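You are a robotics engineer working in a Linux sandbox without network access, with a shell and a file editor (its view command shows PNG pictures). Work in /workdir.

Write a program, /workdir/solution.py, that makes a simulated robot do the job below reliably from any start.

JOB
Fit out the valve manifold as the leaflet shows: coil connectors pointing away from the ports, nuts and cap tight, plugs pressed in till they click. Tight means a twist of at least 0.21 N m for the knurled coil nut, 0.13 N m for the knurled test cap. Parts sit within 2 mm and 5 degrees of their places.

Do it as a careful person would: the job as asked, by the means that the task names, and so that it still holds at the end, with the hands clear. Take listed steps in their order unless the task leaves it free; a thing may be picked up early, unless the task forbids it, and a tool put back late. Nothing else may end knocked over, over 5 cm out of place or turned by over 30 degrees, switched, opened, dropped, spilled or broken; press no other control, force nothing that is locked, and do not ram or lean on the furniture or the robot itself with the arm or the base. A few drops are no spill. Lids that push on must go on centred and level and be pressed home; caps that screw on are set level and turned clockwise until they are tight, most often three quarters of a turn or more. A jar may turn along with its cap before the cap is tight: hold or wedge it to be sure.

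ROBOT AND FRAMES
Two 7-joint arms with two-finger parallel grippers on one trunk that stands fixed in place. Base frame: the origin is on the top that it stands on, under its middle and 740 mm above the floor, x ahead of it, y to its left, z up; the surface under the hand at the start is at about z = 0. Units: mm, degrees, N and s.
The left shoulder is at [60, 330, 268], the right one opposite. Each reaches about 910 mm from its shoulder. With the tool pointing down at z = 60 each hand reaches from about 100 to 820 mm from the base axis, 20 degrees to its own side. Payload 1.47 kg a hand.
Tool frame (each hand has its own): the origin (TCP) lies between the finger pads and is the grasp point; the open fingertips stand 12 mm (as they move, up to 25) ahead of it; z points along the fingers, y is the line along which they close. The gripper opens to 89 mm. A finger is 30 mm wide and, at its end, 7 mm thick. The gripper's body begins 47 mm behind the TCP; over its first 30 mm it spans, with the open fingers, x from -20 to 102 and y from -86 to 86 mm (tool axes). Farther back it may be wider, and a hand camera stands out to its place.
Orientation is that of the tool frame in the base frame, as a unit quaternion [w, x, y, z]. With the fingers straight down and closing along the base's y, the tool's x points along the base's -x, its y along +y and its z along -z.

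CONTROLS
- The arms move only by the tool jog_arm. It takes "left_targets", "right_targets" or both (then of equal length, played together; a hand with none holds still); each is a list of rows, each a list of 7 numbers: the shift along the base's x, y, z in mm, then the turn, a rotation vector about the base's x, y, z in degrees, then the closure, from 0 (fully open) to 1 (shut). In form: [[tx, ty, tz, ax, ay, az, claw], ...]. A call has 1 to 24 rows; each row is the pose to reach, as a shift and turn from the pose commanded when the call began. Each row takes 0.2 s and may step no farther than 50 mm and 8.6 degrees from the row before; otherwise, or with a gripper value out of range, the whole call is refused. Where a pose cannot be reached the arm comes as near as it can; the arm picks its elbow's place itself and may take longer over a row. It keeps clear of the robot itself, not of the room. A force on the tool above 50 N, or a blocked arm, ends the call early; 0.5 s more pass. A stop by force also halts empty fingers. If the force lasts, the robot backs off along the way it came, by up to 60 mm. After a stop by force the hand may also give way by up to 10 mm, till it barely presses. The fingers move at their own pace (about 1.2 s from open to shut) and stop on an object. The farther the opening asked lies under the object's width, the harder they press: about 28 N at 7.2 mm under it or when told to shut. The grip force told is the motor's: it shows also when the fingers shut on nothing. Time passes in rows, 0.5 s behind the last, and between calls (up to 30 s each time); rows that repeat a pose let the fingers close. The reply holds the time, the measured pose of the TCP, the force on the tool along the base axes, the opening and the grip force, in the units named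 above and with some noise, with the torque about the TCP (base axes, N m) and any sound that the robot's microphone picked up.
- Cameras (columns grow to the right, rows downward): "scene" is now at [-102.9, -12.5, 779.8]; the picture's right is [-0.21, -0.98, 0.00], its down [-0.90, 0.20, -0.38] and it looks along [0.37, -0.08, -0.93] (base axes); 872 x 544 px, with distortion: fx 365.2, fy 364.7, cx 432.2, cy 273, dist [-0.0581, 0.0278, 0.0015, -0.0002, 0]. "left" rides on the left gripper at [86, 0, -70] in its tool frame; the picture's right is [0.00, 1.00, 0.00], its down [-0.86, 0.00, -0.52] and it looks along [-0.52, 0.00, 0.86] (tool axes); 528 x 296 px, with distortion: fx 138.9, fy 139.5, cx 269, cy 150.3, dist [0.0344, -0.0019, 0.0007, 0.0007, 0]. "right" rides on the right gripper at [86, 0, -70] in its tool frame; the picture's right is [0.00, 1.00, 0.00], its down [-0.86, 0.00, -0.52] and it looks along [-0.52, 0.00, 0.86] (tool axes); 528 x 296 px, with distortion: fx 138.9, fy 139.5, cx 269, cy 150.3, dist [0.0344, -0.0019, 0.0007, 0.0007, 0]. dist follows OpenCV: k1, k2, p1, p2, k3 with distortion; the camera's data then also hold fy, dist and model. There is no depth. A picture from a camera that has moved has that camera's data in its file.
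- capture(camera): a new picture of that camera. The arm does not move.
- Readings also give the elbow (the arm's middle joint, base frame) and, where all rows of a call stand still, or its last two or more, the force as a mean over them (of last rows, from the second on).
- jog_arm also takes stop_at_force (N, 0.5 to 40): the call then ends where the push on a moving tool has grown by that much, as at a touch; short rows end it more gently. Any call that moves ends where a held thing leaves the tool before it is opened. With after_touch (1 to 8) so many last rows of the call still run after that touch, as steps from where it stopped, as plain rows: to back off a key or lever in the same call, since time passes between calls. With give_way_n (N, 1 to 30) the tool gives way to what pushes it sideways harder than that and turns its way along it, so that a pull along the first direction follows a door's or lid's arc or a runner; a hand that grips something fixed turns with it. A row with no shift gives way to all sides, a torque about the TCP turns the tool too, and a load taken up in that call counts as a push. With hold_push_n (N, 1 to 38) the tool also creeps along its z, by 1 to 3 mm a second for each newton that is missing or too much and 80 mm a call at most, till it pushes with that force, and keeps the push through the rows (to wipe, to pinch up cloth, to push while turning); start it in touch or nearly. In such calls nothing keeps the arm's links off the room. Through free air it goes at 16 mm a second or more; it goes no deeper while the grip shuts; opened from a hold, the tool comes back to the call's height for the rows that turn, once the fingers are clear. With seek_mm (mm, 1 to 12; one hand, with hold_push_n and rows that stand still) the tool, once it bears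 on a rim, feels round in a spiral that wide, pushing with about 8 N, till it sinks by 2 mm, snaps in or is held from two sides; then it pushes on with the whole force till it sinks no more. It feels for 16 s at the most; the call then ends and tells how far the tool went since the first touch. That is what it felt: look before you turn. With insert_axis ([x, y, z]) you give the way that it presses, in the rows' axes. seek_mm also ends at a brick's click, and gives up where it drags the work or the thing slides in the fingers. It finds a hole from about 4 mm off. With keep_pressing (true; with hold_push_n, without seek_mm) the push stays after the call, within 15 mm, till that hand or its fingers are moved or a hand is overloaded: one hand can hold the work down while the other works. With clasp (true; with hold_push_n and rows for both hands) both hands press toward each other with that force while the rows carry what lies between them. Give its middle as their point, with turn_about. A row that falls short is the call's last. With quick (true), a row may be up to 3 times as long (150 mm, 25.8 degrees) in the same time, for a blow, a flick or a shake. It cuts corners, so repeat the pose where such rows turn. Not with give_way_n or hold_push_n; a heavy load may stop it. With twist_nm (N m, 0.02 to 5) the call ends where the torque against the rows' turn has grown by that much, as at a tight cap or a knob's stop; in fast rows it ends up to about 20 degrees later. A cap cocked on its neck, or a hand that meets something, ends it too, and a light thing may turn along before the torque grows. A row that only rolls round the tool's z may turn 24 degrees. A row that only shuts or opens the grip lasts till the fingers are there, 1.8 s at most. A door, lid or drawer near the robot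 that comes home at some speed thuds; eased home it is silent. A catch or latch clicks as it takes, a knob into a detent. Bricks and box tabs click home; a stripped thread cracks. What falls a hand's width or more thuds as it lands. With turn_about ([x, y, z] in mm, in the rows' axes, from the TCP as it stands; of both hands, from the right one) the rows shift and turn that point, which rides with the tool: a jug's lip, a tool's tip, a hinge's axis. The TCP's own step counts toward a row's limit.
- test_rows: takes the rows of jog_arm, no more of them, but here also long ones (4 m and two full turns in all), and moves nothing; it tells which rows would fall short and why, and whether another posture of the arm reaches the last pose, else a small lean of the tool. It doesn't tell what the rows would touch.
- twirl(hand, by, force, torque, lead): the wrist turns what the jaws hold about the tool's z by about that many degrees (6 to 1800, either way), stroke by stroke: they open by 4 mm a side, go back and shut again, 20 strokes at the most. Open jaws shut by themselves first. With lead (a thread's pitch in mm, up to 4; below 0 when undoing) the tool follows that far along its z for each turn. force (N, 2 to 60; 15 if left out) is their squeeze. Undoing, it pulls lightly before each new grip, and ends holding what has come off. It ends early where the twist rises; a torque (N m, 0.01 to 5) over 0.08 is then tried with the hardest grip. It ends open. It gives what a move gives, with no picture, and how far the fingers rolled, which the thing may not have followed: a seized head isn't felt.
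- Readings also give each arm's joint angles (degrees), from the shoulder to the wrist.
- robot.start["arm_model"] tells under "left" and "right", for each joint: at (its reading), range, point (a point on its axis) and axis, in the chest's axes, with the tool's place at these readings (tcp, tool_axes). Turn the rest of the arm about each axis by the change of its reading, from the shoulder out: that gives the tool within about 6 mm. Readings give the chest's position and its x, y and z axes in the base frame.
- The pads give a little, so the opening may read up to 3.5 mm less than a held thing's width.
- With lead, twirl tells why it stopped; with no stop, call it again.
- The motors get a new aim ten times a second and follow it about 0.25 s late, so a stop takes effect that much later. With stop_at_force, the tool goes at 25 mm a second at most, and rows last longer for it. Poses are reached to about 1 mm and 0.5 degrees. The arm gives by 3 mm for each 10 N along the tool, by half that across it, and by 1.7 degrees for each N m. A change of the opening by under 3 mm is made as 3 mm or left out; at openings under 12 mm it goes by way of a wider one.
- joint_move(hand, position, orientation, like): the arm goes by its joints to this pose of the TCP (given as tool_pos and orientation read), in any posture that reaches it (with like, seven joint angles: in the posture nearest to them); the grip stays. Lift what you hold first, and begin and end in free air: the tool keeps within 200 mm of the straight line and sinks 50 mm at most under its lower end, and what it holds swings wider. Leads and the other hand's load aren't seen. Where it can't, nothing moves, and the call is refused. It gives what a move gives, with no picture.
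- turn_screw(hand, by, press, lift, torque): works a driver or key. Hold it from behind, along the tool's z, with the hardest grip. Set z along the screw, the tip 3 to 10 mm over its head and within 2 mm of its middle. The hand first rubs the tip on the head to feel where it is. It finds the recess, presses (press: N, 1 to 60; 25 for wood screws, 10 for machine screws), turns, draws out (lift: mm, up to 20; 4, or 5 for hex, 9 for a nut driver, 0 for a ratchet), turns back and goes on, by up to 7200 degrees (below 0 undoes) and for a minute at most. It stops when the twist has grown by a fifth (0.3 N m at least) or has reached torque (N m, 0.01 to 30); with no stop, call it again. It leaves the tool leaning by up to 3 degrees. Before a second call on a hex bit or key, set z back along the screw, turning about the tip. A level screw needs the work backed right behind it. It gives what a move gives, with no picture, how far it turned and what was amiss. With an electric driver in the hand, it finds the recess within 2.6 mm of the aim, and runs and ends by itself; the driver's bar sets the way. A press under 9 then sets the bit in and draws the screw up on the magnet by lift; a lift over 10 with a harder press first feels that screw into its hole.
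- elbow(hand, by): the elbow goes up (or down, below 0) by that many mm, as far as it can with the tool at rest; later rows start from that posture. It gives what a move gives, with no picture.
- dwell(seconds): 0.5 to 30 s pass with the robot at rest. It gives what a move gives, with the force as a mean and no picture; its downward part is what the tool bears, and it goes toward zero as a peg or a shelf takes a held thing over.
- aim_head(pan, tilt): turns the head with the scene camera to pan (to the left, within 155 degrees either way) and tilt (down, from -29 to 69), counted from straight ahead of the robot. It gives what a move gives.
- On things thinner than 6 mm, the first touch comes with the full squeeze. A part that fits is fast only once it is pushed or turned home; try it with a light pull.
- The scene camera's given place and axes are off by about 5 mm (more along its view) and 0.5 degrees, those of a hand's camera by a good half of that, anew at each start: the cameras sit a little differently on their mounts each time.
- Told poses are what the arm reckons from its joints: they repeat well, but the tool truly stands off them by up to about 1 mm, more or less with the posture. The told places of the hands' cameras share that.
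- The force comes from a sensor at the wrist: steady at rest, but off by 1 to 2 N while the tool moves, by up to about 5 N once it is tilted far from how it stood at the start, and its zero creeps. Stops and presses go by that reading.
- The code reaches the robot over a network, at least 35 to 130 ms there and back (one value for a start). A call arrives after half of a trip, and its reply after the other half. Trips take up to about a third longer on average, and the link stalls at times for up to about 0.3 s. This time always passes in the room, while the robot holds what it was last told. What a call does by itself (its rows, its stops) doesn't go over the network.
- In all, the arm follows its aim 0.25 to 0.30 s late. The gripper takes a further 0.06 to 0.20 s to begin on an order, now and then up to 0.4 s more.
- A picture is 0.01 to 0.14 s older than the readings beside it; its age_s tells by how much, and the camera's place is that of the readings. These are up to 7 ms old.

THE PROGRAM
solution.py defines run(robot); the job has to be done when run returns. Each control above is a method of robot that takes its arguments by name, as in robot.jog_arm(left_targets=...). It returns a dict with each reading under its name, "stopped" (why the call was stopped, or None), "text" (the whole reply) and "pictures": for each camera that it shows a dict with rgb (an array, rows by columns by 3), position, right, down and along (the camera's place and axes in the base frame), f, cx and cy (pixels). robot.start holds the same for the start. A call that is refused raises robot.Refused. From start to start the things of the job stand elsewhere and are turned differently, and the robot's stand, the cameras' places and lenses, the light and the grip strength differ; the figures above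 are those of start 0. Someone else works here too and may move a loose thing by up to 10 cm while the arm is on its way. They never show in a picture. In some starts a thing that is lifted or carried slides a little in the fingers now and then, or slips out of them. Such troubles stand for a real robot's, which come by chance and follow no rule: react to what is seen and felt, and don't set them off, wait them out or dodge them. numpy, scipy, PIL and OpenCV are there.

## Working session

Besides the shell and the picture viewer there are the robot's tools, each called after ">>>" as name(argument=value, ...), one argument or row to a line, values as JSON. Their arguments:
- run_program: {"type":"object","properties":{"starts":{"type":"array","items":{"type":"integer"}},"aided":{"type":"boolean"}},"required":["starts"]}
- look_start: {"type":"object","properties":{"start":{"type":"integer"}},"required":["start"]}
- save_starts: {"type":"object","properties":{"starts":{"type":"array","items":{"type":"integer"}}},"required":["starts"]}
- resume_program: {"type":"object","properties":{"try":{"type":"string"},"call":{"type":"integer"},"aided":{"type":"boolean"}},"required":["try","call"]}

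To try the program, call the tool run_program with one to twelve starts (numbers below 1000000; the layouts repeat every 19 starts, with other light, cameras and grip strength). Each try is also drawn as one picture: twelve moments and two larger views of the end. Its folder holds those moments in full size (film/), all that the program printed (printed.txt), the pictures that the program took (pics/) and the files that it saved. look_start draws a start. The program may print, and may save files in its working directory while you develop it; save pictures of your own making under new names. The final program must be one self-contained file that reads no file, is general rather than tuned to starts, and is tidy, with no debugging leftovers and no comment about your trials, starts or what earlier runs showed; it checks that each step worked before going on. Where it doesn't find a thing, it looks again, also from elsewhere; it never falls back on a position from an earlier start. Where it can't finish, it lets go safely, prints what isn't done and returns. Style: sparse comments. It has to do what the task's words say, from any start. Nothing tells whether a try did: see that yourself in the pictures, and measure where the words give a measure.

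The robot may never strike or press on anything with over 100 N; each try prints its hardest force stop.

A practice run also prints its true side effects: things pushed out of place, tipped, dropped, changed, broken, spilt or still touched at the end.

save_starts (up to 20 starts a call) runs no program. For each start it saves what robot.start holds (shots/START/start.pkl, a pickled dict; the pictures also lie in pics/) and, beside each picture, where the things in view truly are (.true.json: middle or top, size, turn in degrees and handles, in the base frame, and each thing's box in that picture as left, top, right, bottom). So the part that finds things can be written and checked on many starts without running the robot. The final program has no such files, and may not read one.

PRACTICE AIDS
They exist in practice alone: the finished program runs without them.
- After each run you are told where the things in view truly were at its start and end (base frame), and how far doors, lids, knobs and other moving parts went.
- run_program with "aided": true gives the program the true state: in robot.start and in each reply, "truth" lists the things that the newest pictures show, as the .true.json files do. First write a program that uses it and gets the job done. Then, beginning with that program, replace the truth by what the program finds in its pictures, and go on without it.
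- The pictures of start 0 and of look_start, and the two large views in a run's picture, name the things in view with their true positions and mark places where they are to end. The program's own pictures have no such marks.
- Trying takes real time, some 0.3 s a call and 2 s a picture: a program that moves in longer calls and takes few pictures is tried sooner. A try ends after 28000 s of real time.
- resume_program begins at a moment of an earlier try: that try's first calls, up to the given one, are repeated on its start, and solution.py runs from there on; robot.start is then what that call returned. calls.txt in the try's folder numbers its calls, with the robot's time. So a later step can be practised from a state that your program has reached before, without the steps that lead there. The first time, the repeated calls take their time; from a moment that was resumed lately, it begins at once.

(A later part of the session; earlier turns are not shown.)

>>> run_program(
  starts=[6,14,1,4,16,10,13,2],
  aided=true,
)

```text
start 6: the program ran to its end; ended at 970 s after 436 calls; force stops 0; side effects: none; picture: runs/019_start6/film.png
truly, at the start (base frame, mm): solenoid coil middle [136.0, 654.0, 22.0], turned 126.0 degrees; solenoid coil middle [251.0, 617.0, 22.0], turned -38.0 degrees; solenoid coil middle [9.0, 488.0, 22.0], turned 103.0 degrees; knurled coil nut middle [5.0, 125.0, 8.0], turned 125.0 degrees; knurled coil nut middle [95.0, 232.0, 8.0], turned -162.0 degrees; knurled coil nut middle [190.0, 9.0, 8.0], turned 93.0 degrees; knurled test cap middle [337.0, 446.0, 10.0], turned -6.0 degrees; port plug middle [344.0, 84.0, 12.0], turned 19.0 degrees; port plug middle [81.0, -50.0, 12.0], turned 40.0 degrees; port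 plug middle [262.0, -38.0, 12.0], turned 58.0 degrees; port plug middle [340.0, 388.0, 12.0], turned -48.0 degrees; leaflet middle [544.0, 323.0, 133.0], turned -87.0 degrees; valve manifold middle [215.0, 300.0, 50.0], turned -90.0 degrees
truly, at the end (base frame, mm): solenoid coil middle [250.0, 238.0, 65.0], turned -90.0 degrees; solenoid coil middle [250.0, 300.0, 65.0], turned -90.0 degrees; solenoid coil middle [251.0, 362.0, 65.0], turned -90.0 degrees; knurled coil nut middle [241.0, 300.0, 95.0], turned -86.0 degrees; knurled coil nut middle [241.0, 238.0, 95.0], turned -48.0 degrees; knurled coil nut middle [241.0, 362.0, 95.0], turned -121.0 degrees; knurled test cap middle [183.0, 300.0, 61.0], turned -34.0 degrees; port plug middle [183.0, 374.0, 38.0], turned 23.0 degrees; port plug middle [183.0, 339.0, 38.0], turned 75.0 degrees; port plug middle [183.0, 261.0, 38.0], turned 5.0 degrees; port plug middle [183.0, 226.0, 39.0], turned -142.0 degrees; box of nitrile gloves middle [570.0, 830.0, 33.0], turned -84.0 degrees; leaflet middle [544.0, 323.0, 133.0], turned -87.0 degrees; valve manifold middle [215.0, 300.0, 50.0], turned -90.0 degrees

start 14: the program ran to its end; ended at 526 s after 218 calls; force stops 0; side effects: none; picture: runs/019_start14/film.png
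truly, at the start (base frame, mm): solenoid coil middle [397.0, 162.0, 22.0], turned -22.0 degrees; solenoid coil middle [217.0, 223.0, 22.0], turned 115.0 degrees; solenoid coil middle [102.0, -13.0, 22.0], turned 175.0 degrees; knurled coil nut middle [129.0, -267.0, 8.0], turned 177.0 degrees; knurled coil nut middle [380.0, -14.0, 8.0], turned 10.0 degrees; knurled coil nut middle [83.0, -154.0, 8.0], turned 29.0 degrees; knurled test cap middle [331.0, 218.0, 10.0], turned 100.0 degrees; port plug middle [241.0, -200.0, 12.0], turned -8.0 degrees; port plug middle [365.0, -82.0, 12.0], turned 94.0 degrees; port plug middle [172.0, -158.0, 12.0], turned 29.0 degrees; port plug middle [218.0, -108.0, 12.0], turned 49.0 degrees; leaflet middle [588.0, 91.0, 133.0], turned -87.0 degrees; valve manifold middle [265.0, 50.0, 50.0], turned -90.0 degrees
truly, at the end (base frame, mm): solenoid coil middle [301.0, 112.0, 65.0], turned -90.0 degrees; solenoid coil middle [300.0, 50.0, 65.0], turned -90.0 degrees; solenoid coil middle [300.0, -12.0, 65.0], turned -89.0 degrees; knurled coil nut middle [129.0, -267.0, 8.0], turned 177.0 degrees; knurled coil nut middle [291.0, 112.0, 95.0], turned 180.0 degrees; knurled coil nut middle [291.0, 50.0, 95.0], turned 78.0 degrees; knurled test cap middle [331.0, 218.0, 10.0], turned 100.0 degrees; port plug middle [365.0, -82.0, 12.0], turned 94.0 degrees; port plug middle [218.0, -108.0, 12.0], turned 49.0 degrees; box of nitrile gloves middle [620.0, 580.0, 33.0], turned -84.0 degrees; insulating tape middle [600.0, -500.0, 10.0], turned -90.0 degrees
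MISHAP no hand has room to take the part to its place
MISHAP no hand has room to take the part to its place
MISHAP no hand has room to take the part to its place
MISHAP no hand has room to take the part to its place
MISHAP no hand has room to take the part to its place
MISHAP no hand has room to take the part to its place
MISHAP no hand has room to take the part to its place
MISHAP no hand has room to take the part to its place
Stopped because no hand has room to take the part to its place. Not done: grey nut, yellow cap, red plug, blue plug, yellow plug, yellow plug

start 1: the program ran to its end; ended at 915 s after 414 calls; force stops 0; side effects: none; picture: runs/019_start1/film.png
truly, at the start (base frame, mm): solenoid coil middle [438.0, -120.0, 22.0], turned -18.0 degrees; solenoid coil middle [162.0, 196.0, 22.0], turned 135.0 degrees; solenoid coil middle [296.0, 233.0, 22.0], turned -72.0 degrees; knurled coil nut middle [263.0, -339.0, 8.0], turned -36.0 degrees; knurled coil nut middle [175.0, -317.0, 8.0], turned -175.0 degrees; knurled coil nut middle [387.0, -300.0, 8.0], turned -114.0 degrees; knurled test cap middle [359.0, 86.0, 10.0], turned -96.0 degrees; port plug middle [151.0, 46.0, 12.0], turned -124.0 degrees; port plug middle [134.0, -202.0, 12.0], turned -158.0 degrees; port plug middle [178.0, -271.0, 12.0], turned -73.0 degrees; port plug middle [337.0, 132.0, 12.0], turned 149.0 degrees; leaflet middle [596.0, -68.0, 133.0], turned -93.0 degrees; valve manifold middle [265.0, -50.0, 50.0], turned -90.0 degrees
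truly, at the end (base frame, mm): solenoid coil middle [300.0, -112.0, 65.0], turned -90.0 degrees; solenoid coil middle [300.0, -50.0, 65.0], turned -90.0 degrees; solenoid coil middle [301.0, 12.0, 65.0], turned -91.0 degrees; knurled coil nut middle [291.0, -50.0, 95.0], turned 90.0 degrees; knurled coil nut middle [291.0, -112.0, 95.0], turned -67.0 degrees; knurled coil nut middle [291.0, 12.0, 95.0], turned 9.0 degrees; knurled test cap middle [233.0, -50.0, 61.0], turned -113.0 degrees; port plug middle [233.0, 24.0, 38.0], turned -136.0 degrees; port plug middle [233.0, -11.0, 38.0], turned -86.0 degrees; port plug middle [233.0, -124.0, 38.0], turned -49.0 degrees; port plug middle [233.0, -89.0, 38.0], turned 144.0 degrees; insulating tape middle [600.0, -600.0, 10.0], turned -90.0 degrees; box of nitrile gloves middle [620.0, 480.0, 33.0], turned -84.0 degrees
MISHAP the part is not where it was seen

start 4: the program ran to its end; ended at 172 s after 86 calls; force stops 0; side effects: none; picture: runs/019_start4/film.png
truly, at the start (base frame, mm): solenoid coil middle [216.0, 433.0, 22.0], turned 140.0 degrees; solenoid coil middle [117.0, 201.0, 22.0], turned 134.0 degrees; solenoid coil middle [402.0, 183.0, 22.0], turned -26.0 degrees; knurled coil nut middle [142.0, 73.0, 8.0], turned 48.0 degrees; knurled coil nut middle [376.0, -160.0, 8.0], turned -5.0 degrees; knurled coil nut middle [266.0, -54.0, 8.0], turned -101.0 degrees; knurled test cap middle [286.0, 414.0, 10.0], turned -108.0 degrees; port plug middle [404.0, 49.0, 12.0], turned 145.0 degrees; port plug middle [74.0, 102.0, 12.0], turned 12.0 degrees; port plug middle [77.0, -36.0, 12.0], turned 117.0 degrees; port plug middle [86.0, -115.0, 12.0], turned -146.0 degrees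; leaflet middle [564.0, 194.0, 133.0], turned -85.0 degrees; valve manifold middle [265.0, 150.0, 50.0], turned -90.0 degrees
truly, at the end (base frame, mm): solenoid coil middle [216.0, 433.0, 22.0], turned 140.0 degrees; solenoid coil middle [301.0, 150.0, 65.0], turned -90.0 degrees; solenoid coil middle [301.0, 212.0, 65.0], turned -89.0 degrees; knurled coil nut middle [142.0, 73.0, 8.0], turned 48.0 degrees; knurled coil nut middle [376.0, -160.0, 8.0], turned -5.0 degrees; knurled coil nut middle [266.0, -54.0, 8.0], turned -101.0 degrees; knurled test cap middle [286.0, 414.0, 10.0], turned -108.0 degrees; port plug middle [404.0, 49.0, 12.0], turned 145.0 degrees; port plug middle [74.0, 102.0, 12.0], turned 12.0 degrees; port plug middle [77.0, -36.0, 12.0], turned 117.0 degrees; port plug middle [86.0, -115.0, 12.0], turned -146.0 degrees; box of nitrile gloves middle [620.0, 680.0, 33.0], turned -84.0 degrees; insulating tape middle [600.0, -400.0, 10.0], turned -90.0 degrees
MISHAP no hand has room to take the part to its place
MISHAP no hand has room to take the part to its place
MISHAP no hand has room to take the part to its place
MISHAP no hand has room to take the part to its place
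MISHAP no hand has room to take the part to its place
MISHAP no hand has room to take the part to its place
MISHAP no hand has room to take the part to its place
MISHAP no hand has room to take the part to its place
Stopped because no hand has room to take the part to its place. Not done: grey coil, grey nut, grey nut, grey nut, yellow cap, red plug, blue plug, yellow plug, yellow plug

start 16: the program ran to its end; ended at 1013 s after 474 calls; force stops 0; side effects: none; picture: runs/019_start16/film.png
truly, at the start (base frame, mm): solenoid coil middle [241.0, 382.0, 22.0], turned 33.0 degrees; solenoid coil middle [510.0, 328.0, 22.0], turned -97.0 degrees; solenoid coil middle [182.0, 496.0, 22.0], turned -130.0 degrees; knurled coil nut middle [401.0, 56.0, 8.0], turned 6.0 degrees; knurled coil nut middle [144.0, -116.0, 8.0], turned -158.0 degrees; knurled coil nut middle [394.0, 9.0, 8.0], turned -94.0 degrees; knurled test cap middle [397.0, 426.0, 10.0], turned -30.0 degrees; port plug middle [144.0, 178.0, 12.0], turned 29.0 degrees; port plug middle [292.0, -111.0, 12.0], turned 155.0 degrees; port plug middle [380.0, 129.0, 12.0], turned 129.0 degrees; port plug middle [371.0, 298.0, 12.0], turned -81.0 degrees; leaflet middle [553.0, 45.0, 133.0], turned -89.0 degrees; valve manifold middle [265.0, 150.0, 50.0], turned -90.0 degrees; box of nitrile gloves middle [620.0, 680.0, 33.0], turned -84.0 degrees
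truly, at the end (base frame, mm): solenoid coil middle [300.0, 88.0, 65.0], turned -91.0 degrees; solenoid coil middle [300.0, 150.0, 65.0], turned -90.0 degrees; solenoid coil middle [301.0, 212.0, 65.0], turned -90.0 degrees; knurled coil nut middle [291.0, 88.0, 95.0], turned -134.0 degrees; knurled coil nut middle [291.0, 212.0, 95.0], turned -38.0 degrees; knurled coil nut middle [291.0, 150.0, 95.0], turned 80.0 degrees; knurled test cap middle [233.0, 150.0, 61.0], turned -41.0 degrees; port plug middle [233.0, 224.0, 38.0], turned 70.0 degrees; port plug middle [233.0, 189.0, 38.0], turned 177.0 degrees; port plug middle [233.0, 76.0, 38.0], turned 106.0 degrees; port plug middle [233.0, 111.0, 38.0], turned -126.0 degrees; box of nitrile gloves middle [620.0, 680.0, 33.0], turned -84.0 degrees; insulating tape middle [600.0, -400.0, 10.0], turned -90.0 degrees
MISHAP the part is not where it was seen
MISHAP the part is not where it was seen
MISHAP the part is not where it was seen
MISHAP the part is not where it was seen
MISHAP the fingers did not close on the part

start 10: the program ran to its end; ended at 273 s after 150 calls; force stops 0; side effects: none; picture: runs/019_start10/film.png
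truly, at the start (base frame, mm): solenoid coil middle [429.0, 340.0, 22.0], turned -24.0 degrees; solenoid coil middle [26.0, 99.0, 22.0], turned 142.0 degrees; solenoid coil middle [405.0, 197.0, 22.0], turned -60.0 degrees; knurled coil nut middle [52.0, -192.0, 8.0], turned 22.0 degrees; knurled coil nut middle [385.0, -364.0, 8.0], turned -4.0 degrees; knurled coil nut middle [225.0, -369.0, 8.0], turned 165.0 degrees; knurled test cap middle [192.0, 274.0, 10.0], turned 167.0 degrees; port plug middle [401.0, -73.0, 12.0], turned -21.0 degrees; port plug middle [264.0, -216.0, 12.0], turned -116.0 degrees; port plug middle [316.0, -419.0, 12.0], turned -54.0 degrees; port plug middle [350.0, -277.0, 12.0], turned -126.0 degrees; leaflet middle [587.0, -58.0, 133.0], turned -94.0 degrees; valve manifold middle [265.0, -50.0, 50.0], turned -90.0 degrees
truly, at the end (base frame, mm): solenoid coil middle [388.0, 351.0, 19.0], turned -104.0 degrees; solenoid coil middle [300.0, -50.0, 65.0], turned -90.0 degrees; solenoid coil middle [300.0, 12.0, 65.0], turned -91.0 degrees; knurled coil nut middle [52.0, -192.0, 8.0], turned 22.0 degrees; knurled coil nut middle [385.0, -364.0, 8.0], turned -4.0 degrees; knurled test cap middle [192.0, 274.0, 10.0], turned 167.0 degrees; port plug middle [401.0, -73.0, 12.0], turned -21.0 degrees; port plug middle [264.0, -216.0, 12.0], turned -116.0 degrees; port plug middle [316.0, -419.0, 12.0], turned -54.0 degrees; port plug middle [350.0, -277.0, 12.0], turned -126.0 degrees; insulating tape middle [600.0, -600.0, 10.0], turned -90.0 degrees; box of nitrile gloves middle [620.0, 480.0, 33.0], turned -84.0 degrees
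MISHAP the part slipped out of the fingers
MISHAP the fingers did not close on the part
MISHAP the fingers did not close on the part
MISHAP the fingers did not close on the part
MISHAP the fingers did not close on the part
MISHAP the part is not where it was seen
MISHAP the fingers did not close on the part
MISHAP the hand met something on its way down
Stopped because the hand met something on its way down. Not done: grey coil, grey nut, grey nut, grey nut, yellow cap, red plug, blue plug, yellow plug, yellow plug

start 13: the program ran to its end; ended at 861 s after 395 calls; force stops 0; side effects: none; picture: runs/019_start13/film.png
truly, at the start (base frame, mm): solenoid coil middle [407.0, 353.0, 22.0], turned -130.0 degrees; solenoid coil middle [120.0, 140.0, 22.0], turned -175.0 degrees; knurled coil nut middle [279.0, 59.0, 8.0], turned -136.0 degrees; knurled coil nut middle [382.0, -26.0, 8.0], turned -100.0 degrees; knurled coil nut middle [161.0, -24.0, 8.0], turned 23.0 degrees; knurled test cap middle [413.0, 290.0, 10.0], turned -122.0 degrees; port plug middle [416.0, 37.0, 12.0], turned -101.0 degrees; port plug middle [228.0, 4.0, 12.0], turned 78.0 degrees; port plug middle [37.0, 98.0, 12.0], turned 96.0 degrees; port plug middle [409.0, 115.0, 12.0], turned -117.0 degrees; leaflet middle [581.0, 226.0, 133.0], turned -92.0 degrees; valve manifold middle [265.0, 250.0, 50.0], turned -90.0 degrees; insulating tape middle [600.0, -300.0, 10.0], turned -90.0 degrees
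truly, at the end (base frame, mm): solenoid coil middle [301.0, 188.0, 65.0], turned -91.0 degrees; solenoid coil middle [301.0, 250.0, 65.0], turned -90.0 degrees; solenoid coil middle [300.0, 312.0, 65.0], turned -90.0 degrees; knurled coil nut middle [291.0, 250.0, 95.0], turned -58.0 degrees; knurled coil nut middle [291.0, 188.0, 95.0], turned 6.0 degrees; knurled coil nut middle [291.0, 312.0, 95.0], turned 172.0 degrees; knurled test cap middle [233.0, 250.0, 61.0], turned -120.0 degrees; port plug middle [233.0, 324.0, 39.0], turned 12.0 degrees; port plug middle [233.0, 289.0, 38.0], turned 71.0 degrees; port plug middle [233.0, 176.0, 38.0], turned 33.0 degrees; port plug middle [233.0, 211.0, 38.0], turned -64.0 degrees; box of nitrile gloves middle [620.0, 780.0, 33.0], turned -84.0 degrees
MISHAP the part is not where it was seen

start 2: the program ran to its end; ended at 847 s after 381 calls; force stops 0; side effects: none; picture: runs/019_start2/film.png
truly, at the start (base frame, mm): solenoid coil middle [199.0, 344.0, 22.0], turned 76.0 degrees; solenoid coil middle [288.0, 144.0, 22.0], turned 91.0 degrees; solenoid coil middle [442.0, -48.0, 22.0], turned -79.0 degrees; knurled coil nut middle [386.0, -108.0, 8.0], turned 84.0 degrees; knurled coil nut middle [130.0, -159.0, 8.0], turned -7.0 degrees; knurled coil nut middle [355.0, -300.0, 8.0], turned 14.0 degrees; knurled test cap middle [424.0, 36.0, 10.0], turned 112.0 degrees; port plug middle [369.0, -1.0, 12.0], turned -29.0 degrees; port plug middle [104.0, -11.0, 12.0], turned -47.0 degrees; port plug middle [321.0, -445.0, 12.0], turned 157.0 degrees; port plug middle [363.0, 89.0, 12.0], turned 78.0 degrees; valve manifold middle [265.0, -50.0, 50.0], turned -90.0 degrees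; leaflet middle [588.0, -49.0, 133.0], turned -89.0 degrees; box of nitrile gloves middle [620.0, 480.0, 33.0], turned -84.0 degrees
truly, at the end (base frame, mm): solenoid coil middle [300.0, -112.0, 65.0], turned -91.0 degrees; solenoid coil middle [300.0, -50.0, 65.0], turned -90.0 degrees; solenoid coil middle [300.0, 12.0, 65.0], turned -91.0 degrees; knurled coil nut middle [291.0, 12.0, 95.0], turned -163.0 degrees; knurled coil nut middle [291.0, -112.0, 95.0], turned 70.0 degrees; knurled coil nut middle [291.0, -50.0, 95.0], turned 133.0 degrees; knurled test cap middle [233.0, -50.0, 61.0], turned -56.0 degrees; port plug middle [233.0, 24.0, 38.0], turned -42.0 degrees; port plug middle [233.0, -11.0, 38.0], turned -56.0 degrees; port plug middle [233.0, -124.0, 38.0], turned -129.0 degrees; port plug middle [233.0, -89.0, 38.0], turned 62.0 degrees; insulating tape middle [600.0, -600.0, 10.0], turned -90.0 degrees; box of nitrile gloves middle [620.0, 480.0, 33.0], turned -84.0 degrees
```

```bash
cd /workdir; ls; ls runs | tail -20; wc -l src/*.py; tail -3 v/load.txt; ps aux | head -20
```

```text
__pycache__
base0.py
build.sh
cal0.npy
dv.py
fitman.py
geo.py
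lay.py
lib.py
mont.py
o.sh
pics
runs
rv.py
sh.sh
sheet.py
shots
show.py
solution.py
src
start0
t1.py
t10.py
t11.py
t12.py
t2.py
t3.py
t4.py
t5.py
t6.py
t7.py
t8.py
t9.py
tv.py
v
x1.py
x2.py
011_start0
012_start0
013_start6
014_start6
015_start6
016_start11
016_start14
016_start6
016_start7
017_start5
018_start0
018_start7
019_start1
019_start10
019_start13
019_start14
019_start16
019_start2
019_start4
019_start6
   63 src/a_head.py
  482 src/b_vision.py
  175 src/c_arm.py
  296 src/d_bench.py
   47 src/dev.py
  215 src/e_job.py
 1278 total
03:57:26 0.22 573
03:59:26 0.33 343
04:01:26 0.04 339
USER       PID %CPU %MEM    VSZ   RSS TTY      STAT START   TIME COMMAND
root         1  0.2  0.3  65220 13164 ?        S<Ll 00:16   0:37 /process_api --firecracker-init --addr 0.0.0.0:2024 --max-ws-buffer-size 32768 --block-local-connections --log-vsock-port 5002 --control-vsock-port 5001 --listen-vsock-port 2024 --tcp-readiness-only --auth-required
root         2  0.0  0.0      0     0 ?        S    00:16   0:00 [kthreadd]
root         3  0.0  0.0      0     0 ?        S    00:16   0:00 [pool_workqueue_release]
root         4  0.0  0.0      0     0 ?        I<   00:16   0:00 [kworker/R-rcu_gp]
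root         5  0.0  0.0      0     0 ?        I<   00:16   0:00 [kworker/R-sync_wq]
root         6  0.0  0.0      0     0 ?        I<   00:16   0:00 [kworker/R-kvfree_rcu_reclaim]
root         7  0.0  0.0      0     0 ?        I<   00:16   0:00 [kworker/R-slub_flushwq]
root         8  0.0  0.0      0     0 ?        I<   00:16   0:00 [kworker/R-netns]
root        10  0.0  0.0      0     0 ?        I<   00:16   0:00 [kworker/0:0H-kblockd]
root        13  0.0  0.0      0     0 ?        I<   00:16   0:00 [kworker/R-mm_percpu_wq]
root        14  0.0  0.0      0     0 ?        S    00:16   0:00 [ksoftirqd/0]
root        15  0.0  0.0      0     0 ?        I    00:16   0:01 [rcu_preempt]
root        16  0.0  0.0      0     0 ?        S    00:16   0:00 [rcu_exp_par_gp_kthread_worker/0]
root        17  0.0  0.0      0     0 ?        S    00:16   0:00 [rcu_exp_gp_kthread_worker]
root        18  0.0  0.0      0     0 ?        S    00:16   0:00 [migration/0]
root        19  0.0  0.0      0     0 ?        I<   00:16   0:00 [kworker/R-vmap_drain]
root        20  0.0  0.0      0     0 ?        I<   00:16   0:00 [kworker/R-vmap_drain_helpers]
root        21  0.0  0.0      0     0 ?        S    00:16   0:00 [cpuhp/0]
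root        22  0.0  0.0      0     0 ?        S    00:16   0:00 [cpuhp/1]
```

```bash
cd /workdir; cat src/a_head.py src/b_vision.py
```

```text
"""Fits out the valve manifold: coils, coil nuts, test cap and port plugs, in the leaflet's order.

Lengths are in mm, angles in degrees, forces in N. A hand pose is (x, y, z, swing, tilt): swing is
the tool's yaw counted from the line out of the arm's own base, tilt its lean about the closing axis.
"""
from dataclasses import dataclass, field
from functools import lru_cache

import cv2
import numpy as np
from scipy.ndimage import map_coordinates
from scipy.optimize import least_squares
from scipy.spatial.transform import Rotation

DOWN = np.diag([-1.0, 1.0, -1.0])
TRAVEL_Z = 175.0
LANE = (320.0, 400.0)
SWING = (40.0, 320.0)


class Failure(Exception):
    """The job cannot go on."""


class Mishap(Exception):
    """A step did not work and can be tried again."""


def wrap(angle, period=360.0):
    return (angle + period / 2) % period - period / 2


def heading(angle):
    angle = np.radians(angle)
    return np.stack([np.cos(angle), np.sin(angle)], -1)


def bearing(vector):
    return np.degrees(np.arctan2(vector[..., 1], vector[..., 0]))


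def norm(vectors):
    return np.linalg.norm(vectors, axis=-1)


def spin(yaw):
    c, s = heading(yaw)
    return np.array([[c, -s, 0.0], [s, c, 0.0], [0.0, 0.0, 1.0]])


def tool_axes(yaw, tilt):
    angles = np.stack(np.broadcast_arrays(yaw, tilt), -1)
    return Rotation.from_euler('ZY', angles, degrees=True).as_matrix() @ DOWN


def raised(pose, height):
    return pose + np.array([0, 0, height, 0, 0])


def fingertip(width):
    """How far the fingertips stand ahead of the TCP at this opening."""
    return np.sqrt(55.0 ** 2 - (width / 2 - 8.9) ** 2) - 30.0


@dataclass(frozen=True)
class Solid:
    """An upright prism with a rounded-rectangle section: centre, half sides, corner radius, heights."""
    x: float
    y: float
    a: float
    b: float
    radius: float
    low: float
    high: float

    def vertices(self):
        around = heading(np.arange(7.5, 360, 15))
        ring = np.sign(around) * [self.a, self.b] + 1.006 * self.radius * around + [self.x, self.y]
        return np.vstack([np.c_[ring, np.full(len(ring), z)] for z in (self.low, self.high)])

    def distance(self, points):
        out = np.abs(points[..., :2] - [self.x, self.y]) - [self.a, self.b]
        side = norm(np.maximum(out, 0)) + np.minimum(out.max(-1), 0) - self.radius
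        return np.maximum(side, np.maximum(points[..., 2] - self.high, self.low - points[..., 2]))


def cylinder(radius, low, high, x=0.0, y=0.0):
    return Solid(x, y, 0, 0, radius, low, high)


STEMS = [(26.0, y) for y in (62.0, 0.0, -62.0)]
PORTS = [(-32.0, y) for y in (74.0, 39.0, -39.0, -74.0)]
TEST_POINT = (-32.0, 0.0)
DECK = 34.5
SHAPES = {
    'coil': [Solid(0, 0, 9, 9, 10, 0, 44), Solid(22.5, 0, 4, 13, 0.5, 10, 37)],
    'nut': [cylinder(14, 0, 16)],
    'cap': [cylinder(11, 0, 19)],
    'plug': [cylinder(8, 0, 9), cylinder(11.5, 9, 11), cylinder(7.5, 11, 23)],
    'manifold': [Solid(0, 0, 70, 115, 0, 0, 3), Solid(0, 0, 53, 93, 2, 3, DECK), cylinder(7, DECK, 63, *TEST_POINT),
                 *(cylinder(6.5, DECK, 97, *stem) for stem in STEMS)],
    'leaflet': [Solid(50, y, 50, 70, 0, z, z + 102) for y in (-140, 0, 140) for z in (0, 102, 204)],
    'column': [cylinder(78, 0, 12), *(cylinder(52, z, z + 100) for z in (0, 100, 200))],
    'shoulder': [cylinder(125, 200, 420)],
    'mast': [cylinder(50, 0, 48), cylinder(42, 48, 70), Solid(35, 0, 37, 25, 0, 65, 110), Solid(-45, 0, 45, 27, 0, 65, 135),
             *(cylinder(24, z, z + 110, -z / 8) for z in (110, 220, 330))],
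}
LEAFLET_INK = [(-195, -58, 25, 107), (-40, 90, 35, 85), (-30, 65, 85, 118), (102, 192, 168, 200), (-35, 195, 280, 298),
               (-190, -110, 190, 240)]
PINS = Solid(32, 0, 6, 9, 0, 17, 32)
KINDS = {'grey': ('nut', 'coil'), 'green': ('coil',), 'yellow': ('plug', 'cap'), 'red': ('plug',), 'blue': ('plug',)}


@dataclass(eq=False)
class Thing:
    kind: str
    origin: np.ndarray
    axes: np.ndarray = field(default_factory=lambda: np.eye(3))
    colour: str = 'grey'
    score: float = 0.0
    grain: float = 9.0

    @property
    def height(self):
        return SHAPES[self.kind][-1 if self.kind == 'plug' else 0].high

    @property
    def centre(self):
        return self.to_world([0, 0, self.height / 2])

    @property
    def yaw(self):
        return bearing(self.axes[:, 0])

    @property
    def upright(self):
        return self.axes[2, 2] > 0.98

    def to_world(self, points):
        return self.origin + np.asarray(points) @ self.axes.T

    def to_own(self, points):
        return (points - self.origin) @ self.axes

    def placed(self, origin, axes):
        """A copy of a thing that is given in the frame with this origin and these axes."""
        return Thing(self.kind, origin + axes @ self.origin, axes @ self.axes, self.colour)

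    def relative(self, origin, axes):
        return self.placed(-origin @ axes, axes.T)

    def moved(self, twist):
        """A copy shifted by twist[:3] and turned about its middle by the rotation vector twist[3:]."""
        turn, centre = Rotation.from_rotvec(twist[3:], degrees=True).as_matrix(), self.centre
        return Thing(self.kind, centre + twist[:3] + turn @ (self.origin - centre), turn @ self.axes, self.colour)

    def hulls(self):
        return [self.to_world(solid.vertices()) for solid in SHAPES[self.kind]]

    def distance(self, points):
        own = self.to_own(points)
        return np.min([solid.distance(own) for solid in SHAPES[self.kind] + [PINS] * (self.kind == 'coil')], 0)


class View:
    """A picture with its camera; pixels behind known obstacles are marked as blocked."""

    def __init__(self, picture, error=np.zeros(6), screens=()):
        self.picture, self.error = picture, error
        self.origin, self.axes = self.camera(error)
        rgb = picture['rgb'].astype(np.float32) + 1
        self.rgb = rgb / np.median(rgb[:len(rgb) * 2 // 3].reshape(-1, 3), 0).astype(np.float32)
        self.shade = self.rgb.min(2)
        self.blocked = np.zeros(rgb.shape[:2], np.uint8)
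        for vertices in screens:
            ahead = vertices[(vertices - self.origin) @ self.axes[:, 2] > 5]
            if len(ahead) > 2:
                cv2.fillConvexPoly(self.blocked, cv2.convexHull(self.project(ahead).round().astype(np.int32)), 1)
        self.blocked = cv2.dilate(self.blocked, np.ones((3, 3), np.uint8))

    def camera(self, error):
        axes = np.c_[self.picture['right'], self.picture['down'], self.picture['along']]
        return self.picture['position'] + axes @ error[:3], axes @ Rotation.from_rotvec(error[3:], degrees=True).as_matrix()

    def project(self, points, error=None):
        origin, axes = (self.origin, self.axes) if error is None else self.camera(self.error + error)
        local = (points - origin) @ axes
        depth = np.maximum(local[..., 2], 1.0)
        x, y = local[..., 0] / depth, local[..., 1] / depth
        k1, k2, p1, p2, k3 = self.picture['dist']
        r = np.minimum(x * x + y * y, 6.0)
        gain = 1 + r * (k1 + r * (k2 + r * k3))
        u = x * gain + np.clip(2 * p1 * x * y + p2 * (r + 2 * x * x), -0.1, 0.1)
        v = y * gain + np.clip(p1 * (r + 2 * y * y) + 2 * p2 * x * y, -0.1, 0.1)
        pixels = np.stack([self.picture['f'] * u + self.picture['cx'], self.picture['fy'] * v + self.picture['cy']], -1)
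        return np.clip(pixels, -5000, 5000)

    def grain(self, point):
        """Millimetres to the pixel at this point."""
        return max((point - self.origin) @ self.axes[:, 2], 0.6 * norm(point - self.origin)) / self.picture['f']

    def covers(self, points):
        return norm(points[..., :2] - self.origin[:2]) < 1.5 * self.origin[2]

    def open_at(self, pixels):
        u, v = np.moveaxis(pixels.round().astype(int), -1, 0)
        rows, columns = self.blocked.shape
        inside = (u > 1) & (v > 1) & (u < columns - 2) & (v < rows - 2)
        return inside & (self.blocked[np.clip(v, 0, rows - 1), np.clip(u, 0, columns - 1)] == 0)

    def warp(self, points):
        pixels = self.project(points).astype(np.float32)
        return cv2.remap(self.rgb, pixels, None, cv2.INTER_LINEAR, borderMode=cv2.BORDER_REPLICATE), self.open_at(pixels)

    def edges(self, pixels, normals, signs, reach):
        """The strongest step along each normal: brighter outside for sign 1, darker for -1, either for 0."""
        steps = np.arange(-reach - 0.6, reach + 0.61, 0.2)
        line = pixels[:, None] + steps[:, None] * normals[:, None]
        profile = map_coordinates(self.shade, [line[..., 1], line[..., 0]], order=3, mode='nearest')
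        rise = (profile[:, 6:] - profile[:, :-6]) / np.maximum(profile.max(1, keepdims=True), 0.3)
        rise = np.where(signs[:, None] == 0, np.abs(rise), rise * signs[:, None])
        best = rise.argmax(1)
        good = (rise.max(1) > 0.08) & (best > 0) & (best < rise.shape[1] - 1) & self.open_at(pixels)
        return pixels + steps[3:-3][best, None] * normals, good


def circle(x, y, z, radius, count):
    around = np.c_[heading(np.arange(count) * 360 / count), np.zeros(count)]
    return np.array([x, y, z]) + radius * around, around


def mark_normals(view, points, outward):
    """Picture normals of level edges, given by their points and outward directions."""
    pixels = view.project(points)
    along = view.project(points + 0.1 * np.cross([0, 0, 1.0], outward)) - pixels
    normals = along[:, ::-1] * [1, -1] / np.maximum(norm(along), 1e-9)[:, None]
    return normals * np.sign(((view.project(points + 0.1 * outward) - pixels) * normals).sum(1))[:, None]


def outline(view, thing):
    """Points of the thing on its visible edges, with their picture normals and signs."""
    rims = []
    for vertices in thing.hulls():
        pixels = view.project(vertices).astype(np.float32)
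        order = cv2.convexHull(pixels, returnPoints=False)[:, 0]
        rims.append((vertices[order], pixels[order]))
    points, normals = [], []
    for vertices, pixels in rims:
        sides = np.roll(pixels, -1, 0) - pixels
        run = np.r_[0, np.cumsum(np.maximum(norm(sides), 1e-6))]
        marks = (np.arange(48) + 0.5) * run[-1] / 48
        index = np.searchsorted(run, marks) - 1
        share = ((marks - run[index]) / np.diff(run)[index])[:, None]
        spots = pixels[index] + share * sides[index]
        free = [all(cv2.pointPolygonTest(other, tuple(spot), True) < -0.4 for _, other in rims if other is not pixels)
                for spot in spots.tolist()]
        points.append((vertices[index] * (1 - share) + np.roll(vertices, -1, 0)[index] * share)[free])
        normals.append((sides[index][:, ::-1] * [1, -1] / np.diff(run)[index, None])[free])
    signs = [np.ones(sum(map(len, points)))]
    if thing.kind == 'coil' and thing.axes[2, 2] > 0.9:
        for radius, sign in ((11.7, -1), (7.2, 1)):
            ring, outward = circle(0, 0, 44, radius, 16)
            points.append(thing.to_world(ring))
            normals.append(mark_normals(view, points[-1], outward @ thing.axes.T))
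            signs.append(np.full(16, sign))
    return np.vstack(points), np.vstack(normals), np.concatenate(signs)


def table_moves(thing):
    round_part = thing.kind != 'coil' and abs(thing.axes[2, 2]) > 0.9
    return np.eye(6)[[0, 1] if round_part else [0, 1, 5]]


def fit(views, thing, reaches=(7.0, 4.0, 2.0, 1.5), moves=None):
    """Moves the thing until its outline lies on the edges in the pictures."""
    moves = table_moves(thing) if moves is None else moves
    for reach in reaches:
        matches = []
        for view in views:
            points, normals, signs = outline(view, thing)
            found, good = view.edges(view.project(points), normals, signs, max(reach / view.grain(thing.centre), 1.3))
            matches.append((view, thing.to_own(points[good]), found[good], normals[good]))

        def misfit(amounts):
            trial = thing.moved(amounts @ moves)
            gaps = [((view.project(trial.to_world(own)) - found) * normals).sum(1) for view, own, found, normals in matches]
            return np.concatenate([*gaps, 0.02 * amounts])

        thing = thing.moved(least_squares(misfit, np.zeros(len(moves)), loss='cauchy', f_scale=max(reach / 4, 0.4),
                                          max_nfev=8).x @ moves)
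    return thing


def colour_name(tint):
    red, green, blue = tint / max(tint)
    leads = {'red': red - green - 0.3, 'yellow': min(red, green) - blue - 0.2,
             'blue': blue - max(red, green) - 0.16, 'green': green - max(red, blue) - 0.08}
    return next((name for name, lead in leads.items() if lead > 0), 'grey')


def faces(view, thing):
    """The thing's faces in painting order, each with a label: 1 side, 2 end, 3 metal, 4 bore, 5 pins."""
    eye, layers = thing.to_own(view.origin), []
    for solid in sorted(SHAPES[thing.kind], key=lambda solid: -solid.distance(eye)):
        vertices = solid.vertices()
        layers.append((vertices, 1))
        if not solid.low < eye[2] < solid.high:
            layers.append((np.split(vertices, 2)[int(eye[2] > solid.high)], 2))
    if thing.kind == 'coil':
        if not 0 < eye[2] < 44:
            z = 44.0 * (eye[2] > 0)
            layers += [(circle(0, 0, z, 11.7, 20)[0], 3), (circle(0, 0, z, 7.2, 16)[0], 4)]
        layers.insert(len(layers) * int(eye[0] > 27), (Solid(32, 0, 5, 4, 0, 20, 31).vertices(), 5))
    return [(thing.to_world(points), label) for points, label in layers]


def appraise(view, thing):
    """How much of the picture around the thing a flat-shaded drawing of it explains, and the thing's tint."""
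    centre = thing.centre
    ray = (centre - view.origin) / norm(centre - view.origin)
    across = np.cross(ray, view.axes[:, 1])
    frame = np.array([across, np.cross(ray, across)]) / norm(across)
    step = 1.25 if thing.kind == 'coil' else 0.6
    offsets = np.stack(np.meshgrid(*[np.arange(-40, 41)] * 2), -1)
    rgb, seen = view.warp(centre + step * offsets @ frame)

    def paint(layers):
        canvas = np.zeros((243, 243), np.uint8)
        for vertices, label in layers:
            rays = vertices - view.origin
            flat = (rays * (norm(centre - view.origin) / (rays @ ray))[:, None]) @ frame.T * 3 / step + 121
            cv2.fillConvexPoly(canvas, cv2.convexHull((16 * flat).round().astype(np.int32)), label, shift=4)
        return canvas

    def soft(mask, blur):
        return cv2.GaussianBlur(cv2.resize(mask.astype(np.float32), (81, 81), interpolation=cv2.INTER_AREA), (0, 0), blur)

    labels, blur = paint(faces(view, thing)), 0.65 * view.grain(centre) / step
    regions = [soft(labels == label, blur) for label in range(1, 6)]
    table = 1 - sum(regions)
    footprint = paint([(vertices * [1, 1, 0] + [0, 0, thing.origin[2] * thing.upright], 1) for vertices in thing.hulls()])
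    body = table < 0.5
    window = seen & (norm(offsets) < 40) & (cv2.distanceTransform((~body).astype(np.uint8), cv2.DIST_L2, 3) < 13)
    if (body & window).sum() < 0.6 * body.sum() or (~body & window).sum() < 250:
        return 0.0, np.ones(3)
    basis = np.stack([table, *regions, table * soft(footprint, 6), table * offsets[..., 0] / 40,
                      table * offsets[..., 1] / 40], -1)[window]
    colours = np.linalg.solve(basis.T @ basis + 0.01 * np.eye(9), basis.T @ rgb[window])
    error = np.abs(rgb[window] - basis @ colours).sum() / np.abs(rgb[window] - np.median(rgb[window & ~body], 0)).sum()
    areas = basis[:, 1:3].sum(0)
    tint = areas @ colours[1:3] / areas.sum() / np.maximum(colours[0], 0.05)
    return (1 - error) * (tint.min() < 0.85), np.maximum(tint, 0.01)


def rate(views, thing):
    marks = [appraise(view, thing) for view in views]
    thing.score = float(np.mean([score for score, _ in marks]))
    thing.colour = colour_name(marks[-1][1])
    thing.grain = min(view.grain(thing.centre) for view in views)
    return thing


def resting(kind, axes, view, spot):
    """A thing of this kind lying on the table, its middle seen where the spot is."""
    thing = Thing(kind, np.zeros(3), axes)
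    lift = thing.centre[2] - np.vstack(thing.hulls())[:, 2].min()
    ray = spot - view.origin
    return thing.moved(np.r_[view.origin + ray * (lift - view.origin[2]) / ray[2] - thing.centre, 0, 0, 0])


def under_ring(view, coil):
    """The coil moved so that its bright top ring lies on the best such ring nearby."""
    offsets = np.stack(np.meshgrid(*[np.arange(-44.0, 45)] * 2), -1)
    shade = view.warp(coil.to_world([0, 0, 44]) + offsets @ np.eye(2, 3))[0].min(2)
    radius = norm(offsets[24:-24, 24:-24])
    ring, bore, body = (cv2.filter2D(shade, -1, (mask / mask.sum()).astype(np.float32))
                        for mask in (abs(radius - 9.5) < 2, radius < 5, abs(radius - 16) < 2))
    contrast = (2 * ring - bore - body - np.maximum(bore, body)) - 9 * (norm(offsets) > 26)
    return coil.moved(np.r_[offsets.reshape(-1, 2)[contrast.argmax()], 0, 0, 0, 0])


def identify(view, spot, kinds):
    guesses = []
    for kind in kinds:
        first = rate([view], resting(kind, np.eye(3), view, spot))
        if first.score < 0.25 or kind not in KINDS[first.colour]:
            continue
        starts = [first]
        if kind == 'coil':
            first = under_ring(view, first)
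            starts = [rate([view], first.moved(np.r_[0, 0, 0, 0, 0, yaw])) for yaw in range(0, 360, 18)]
            starts = sorted(starts, key=lambda thing: -thing.score)[:4]
        guesses += [rate([view], fit([view], thing, (5.0, 3.0, 1.5))) for thing in starts]
    return max(guesses, key=lambda thing: thing.score, default=None)


def table_grid(z, step):
    return np.stack([*np.meshgrid(np.arange(-110, 570, step), np.arange(-800, 800, step), indexing='ij')], -1) \
        @ np.eye(2, 3) + [0, 0, z]


def blobs(view):
    """Spots that are darker than the table around them, each with the kinds that its size allows."""
    grid = table_grid(10, 2.5)
    rgb, seen = view.warp(grid)
    seen &= view.covers(grid)
    coarse = np.clip(rgb[::3, ::3] * 120, 1, 255).astype(np.uint8)
    coarse[~seen[::3, ::3]] = np.median(coarse[seen[::3, ::3]], 0) if seen.sum() > 99 else 120
    table = cv2.resize(cv2.medianBlur(coarse, 25), rgb.shape[1::-1]) / 120
    dark = (np.clip((0.9 - (rgb / table).min(2)) / 0.18, 0, 1) * seen).astype(np.float32)
    spots = []
    for sigma, window, kinds in ((3.2, 9, ('nut', 'cap', 'plug')), (7.5, 19, ('coil',))):
        if 'coil' in kinds:
            dark = cv2.morphologyEx(dark, cv2.MORPH_CLOSE, np.ones((5, 5), np.uint8))
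        depth = cv2.GaussianBlur(dark, (0, 0), sigma) - cv2.GaussianBlur(dark, (0, 0), 2.5 * sigma)
        peaks = (depth > 0.27) & (depth == cv2.dilate(depth, np.ones((window, window), np.uint8)))
        spots += [(spot, kinds) for spot in grid[peaks]]
    return spots


def find_parts(view):
    found = [identify(view, spot, kinds) for spot, kinds in blobs(view)]
    parts = []
    for thing in sorted((thing for thing in found if thing and thing.score > 0.5), key=lambda thing: -thing.score):
        if all(other.distance(thing.centre) > 4 and thing.distance(other.centre) > 4 for other in parts):
            parts.append(thing)
    return parts


def find_manifold(view):
    """Rough pose of the manifold from its dark ports and the dark mat under it, with a score."""
    step, maps = 2.5, []
    for z in (3, DECK):
        rgb, seen = view.warp(table_grid(z, step))
        maps.append((np.clip((0.6 - rgb.max(2)) / 0.25, 0, 1) * seen).astype(np.float32))
    offsets = step * np.stack(np.meshgrid(*[np.arange(-62, 63)] * 2, indexing='ij'), -1)
    best = (-1.0, None)
    for yaw in range(0, 360, 4):
        own = offsets @ spin(yaw)[:2, :2]
        mat, deck = (np.abs(own) - [70, 115]).max(-1), (np.abs(own) - [55, 95]).max(-1)
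        port = np.min([norm(own - port) for port in PORTS], 0)
        masks = (((mat < -2) & (deck > 2), (mat > 3) & (mat < 16)), (port < 7, (port > 11) & (deck < -3)))
        score = sum(cv2.filter2D(dark, -1, (on / on.sum() - off / off.sum()).astype(np.float32))
                    for dark, (on, off) in zip(maps, masks))
        if score.max() > best[0]:
            where = np.unravel_index(score.argmax(), score.shape)
            best = (score.max(), Thing('manifold', table_grid(0, step)[where], spin(yaw)))
    best[1].score = float(best[0])
    return best[1]


def find_leaflet(view):
    """Pose of the leaning leaflet from the large dark pictures printed on it, with a score."""
    sheet = np.stack(np.meshgrid(np.arange(-900, 901, 6.0), np.arange(6, 300, 6.0)), -1) @ np.eye(3)[1:]
    across, up = np.moveaxis(sheet[:, 115:186, 1:], -1, 0)
    paper = np.ones(across.shape, np.float32)
    for right, left, low, high in LEAFLET_INK:
        paper[(across > right) & (across < left) & (up > low) & (up < high)] = 0
    best = Thing('leaflet', np.zeros(3), score=-1.0)
    for yaw in range(-15, 16, 3):
        axes = Rotation.from_euler('ZY', [yaw, 27], degrees=True).as_matrix()
        for x in range(360, 680, 6):
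            rgb, seen = view.warp([x, 0, 0] + sheet @ axes.T)
            match = cv2.matchTemplate(np.where(seen, np.minimum(rgb.min(2), 0.8), 0.7), paper, cv2.TM_CCOEFF_NORMED)[0]
            if match.max() > best.score:
                best = Thing('leaflet', [x, 0, 0] + axes[:, 1] * (6 * match.argmax() - 690), axes, score=match.max())
    return best


def manifold_marks():
    """Level edges of the manifold: points, outward directions and signs."""
    marks = [(*circle(*port, DECK, 9, 20), 1) for port in PORTS]
    marks += [(*circle(*stem, 97, 5, 12), 0) for stem in STEMS] + [(*circle(*TEST_POINT, 62.7, 5, 12), 0)]
    for half, z, sign in (((54.5, 94.5), DECK, -1), ((70, 115), 3, 1)):
        for outward in np.array([(1, 0), (-1, 0), (0, 1), (0, -1)]):
            along = np.linspace(-0.85, 0.85, 16)[:, None] * np.abs(outward[::-1])
            marks.append((np.c_[(outward + along) * half, np.full(16, z)], np.tile([*outward, 0], (16, 1)), sign))
    return (np.vstack([m[0] for m in marks]), np.vstack([m[1] for m in marks]),
            np.concatenate([np.full(len(m[0]), m[2]) for m in marks]))


def fit_manifold(views, manifold, calibrate):
    """Fits the manifold's pose, and if asked the camera's mounting error, to the pictures."""
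    points, outward, signs = manifold_marks()
    values = np.r_[np.zeros(7), manifold.origin[:2], manifold.yaw]
    stiffness = np.r_[0.3, 0.3, 0.2, 2, 2, 2, 3] * (1 if calibrate else 1000)

    def placed(values):
        return Thing('manifold', np.r_[values[7:9], 0], spin(values[9]))

    for reach in (7, 6, 5, 4, 3, 2, 1.5, 1.5) if calibrate else (3, 2, 1.5):
        thing, matches = placed(values), []
        world = thing.to_world(points)
        for view in views:
            rays = thing.to_own(view.origin) - points
            at_deck = points + rays * ((DECK - points[:, 2]) / rays[:, 2])[:, None]
            hidden = (points[:, 2] < 10) & ((np.abs(at_deck[:, :2]) - [55, 95]).max(1) < 3)
            normals = mark_normals(view, world, outward @ thing.axes.T)
            found, good = view.edges(view.project(world, values[:6]), normals, signs, reach)
            matches.append((view, good & ~hidden, found, normals))

        def misfit(values):
            world = placed(values).to_world(points)
            gaps = [(((view.project(world, values[:6]) - found) * normals).sum(1) + values[6] * signs)[good]
                    for view, good, found, normals in matches]
            return np.concatenate([*gaps, np.repeat(values[:7] * stiffness / 4, 16)])

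        result = least_squares(misfit, values, loss='cauchy', f_scale=reach / 5, max_nfev=12)
        values = result.x
    manifold = placed(values)
    manifold.score = float((np.abs(result.fun[:-112]) < 0.5).sum() / len(views))
    return manifold, values[:6]


def hand_solids(width):
    """Corner points of the hand's convex pieces in the tool frame."""
    def block(*levels):
        return np.array([(x, y, z) for xs, ys, z in levels for x in xs for y in ys], float)

    half, tip, knuckle = width / 2, fingertip(width), 60 + 0.3 * width
    pieces = [block(((-20, 37), (-51, 51), -47), ((-20, 37), (-51, 51), -75)),
              block(((-60, 45), (-51, 51), -75), ((-60, 45), (-51, 51), -150)),
              block(((72, 110), (-20, 20), -62), ((40, 110), (-20, 20), -100))]
    for side in (-1, 1):
        def span(inner, outer):
            return side * inner, side * outer
        pieces += [block(((-15, 15), span(half, half + 7), tip), ((-15, 15), span(half, half + 8), tip - 40)),
                   block(((-10, 10), span(half, half + 13), tip - 9), ((-13, 13), span(half, half + 17), tip - 45)),
                   block(((-16, 16), span(half, half + 19), tip - 42), ((-18, 18), span(half, knuckle), -45),
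                         ((-18, 18), span(half, knuckle), -65))]
    return pieces


@lru_cache
def hand_points(width):
    """Points all over the hand and the wrist in the tool frame."""
    clouds = [circle(0, 0, z, 55, 16)[0] for z in range(-300, -150, 30)]
    for index, piece in enumerate(hand_solids(width)):
        levels = piece.reshape(-1, 2, 2, 3)
        counts = (np.ptp(piece, axis=0)[[2, 0, 1]] / (14 if index < 3 else 6)).astype(int) + 2
        grid = np.indices(counts).reshape(3, -1).T / (counts - 1)
        skin = grid[(grid % 1 == 0).any(1)] * (np.array(levels.shape[:3]) - 1)
        clouds.append(np.stack([map_coordinates(levels[..., i], skin.T, order=1) for i in range(3)], -1))
    return np.vstack(clouds)
```

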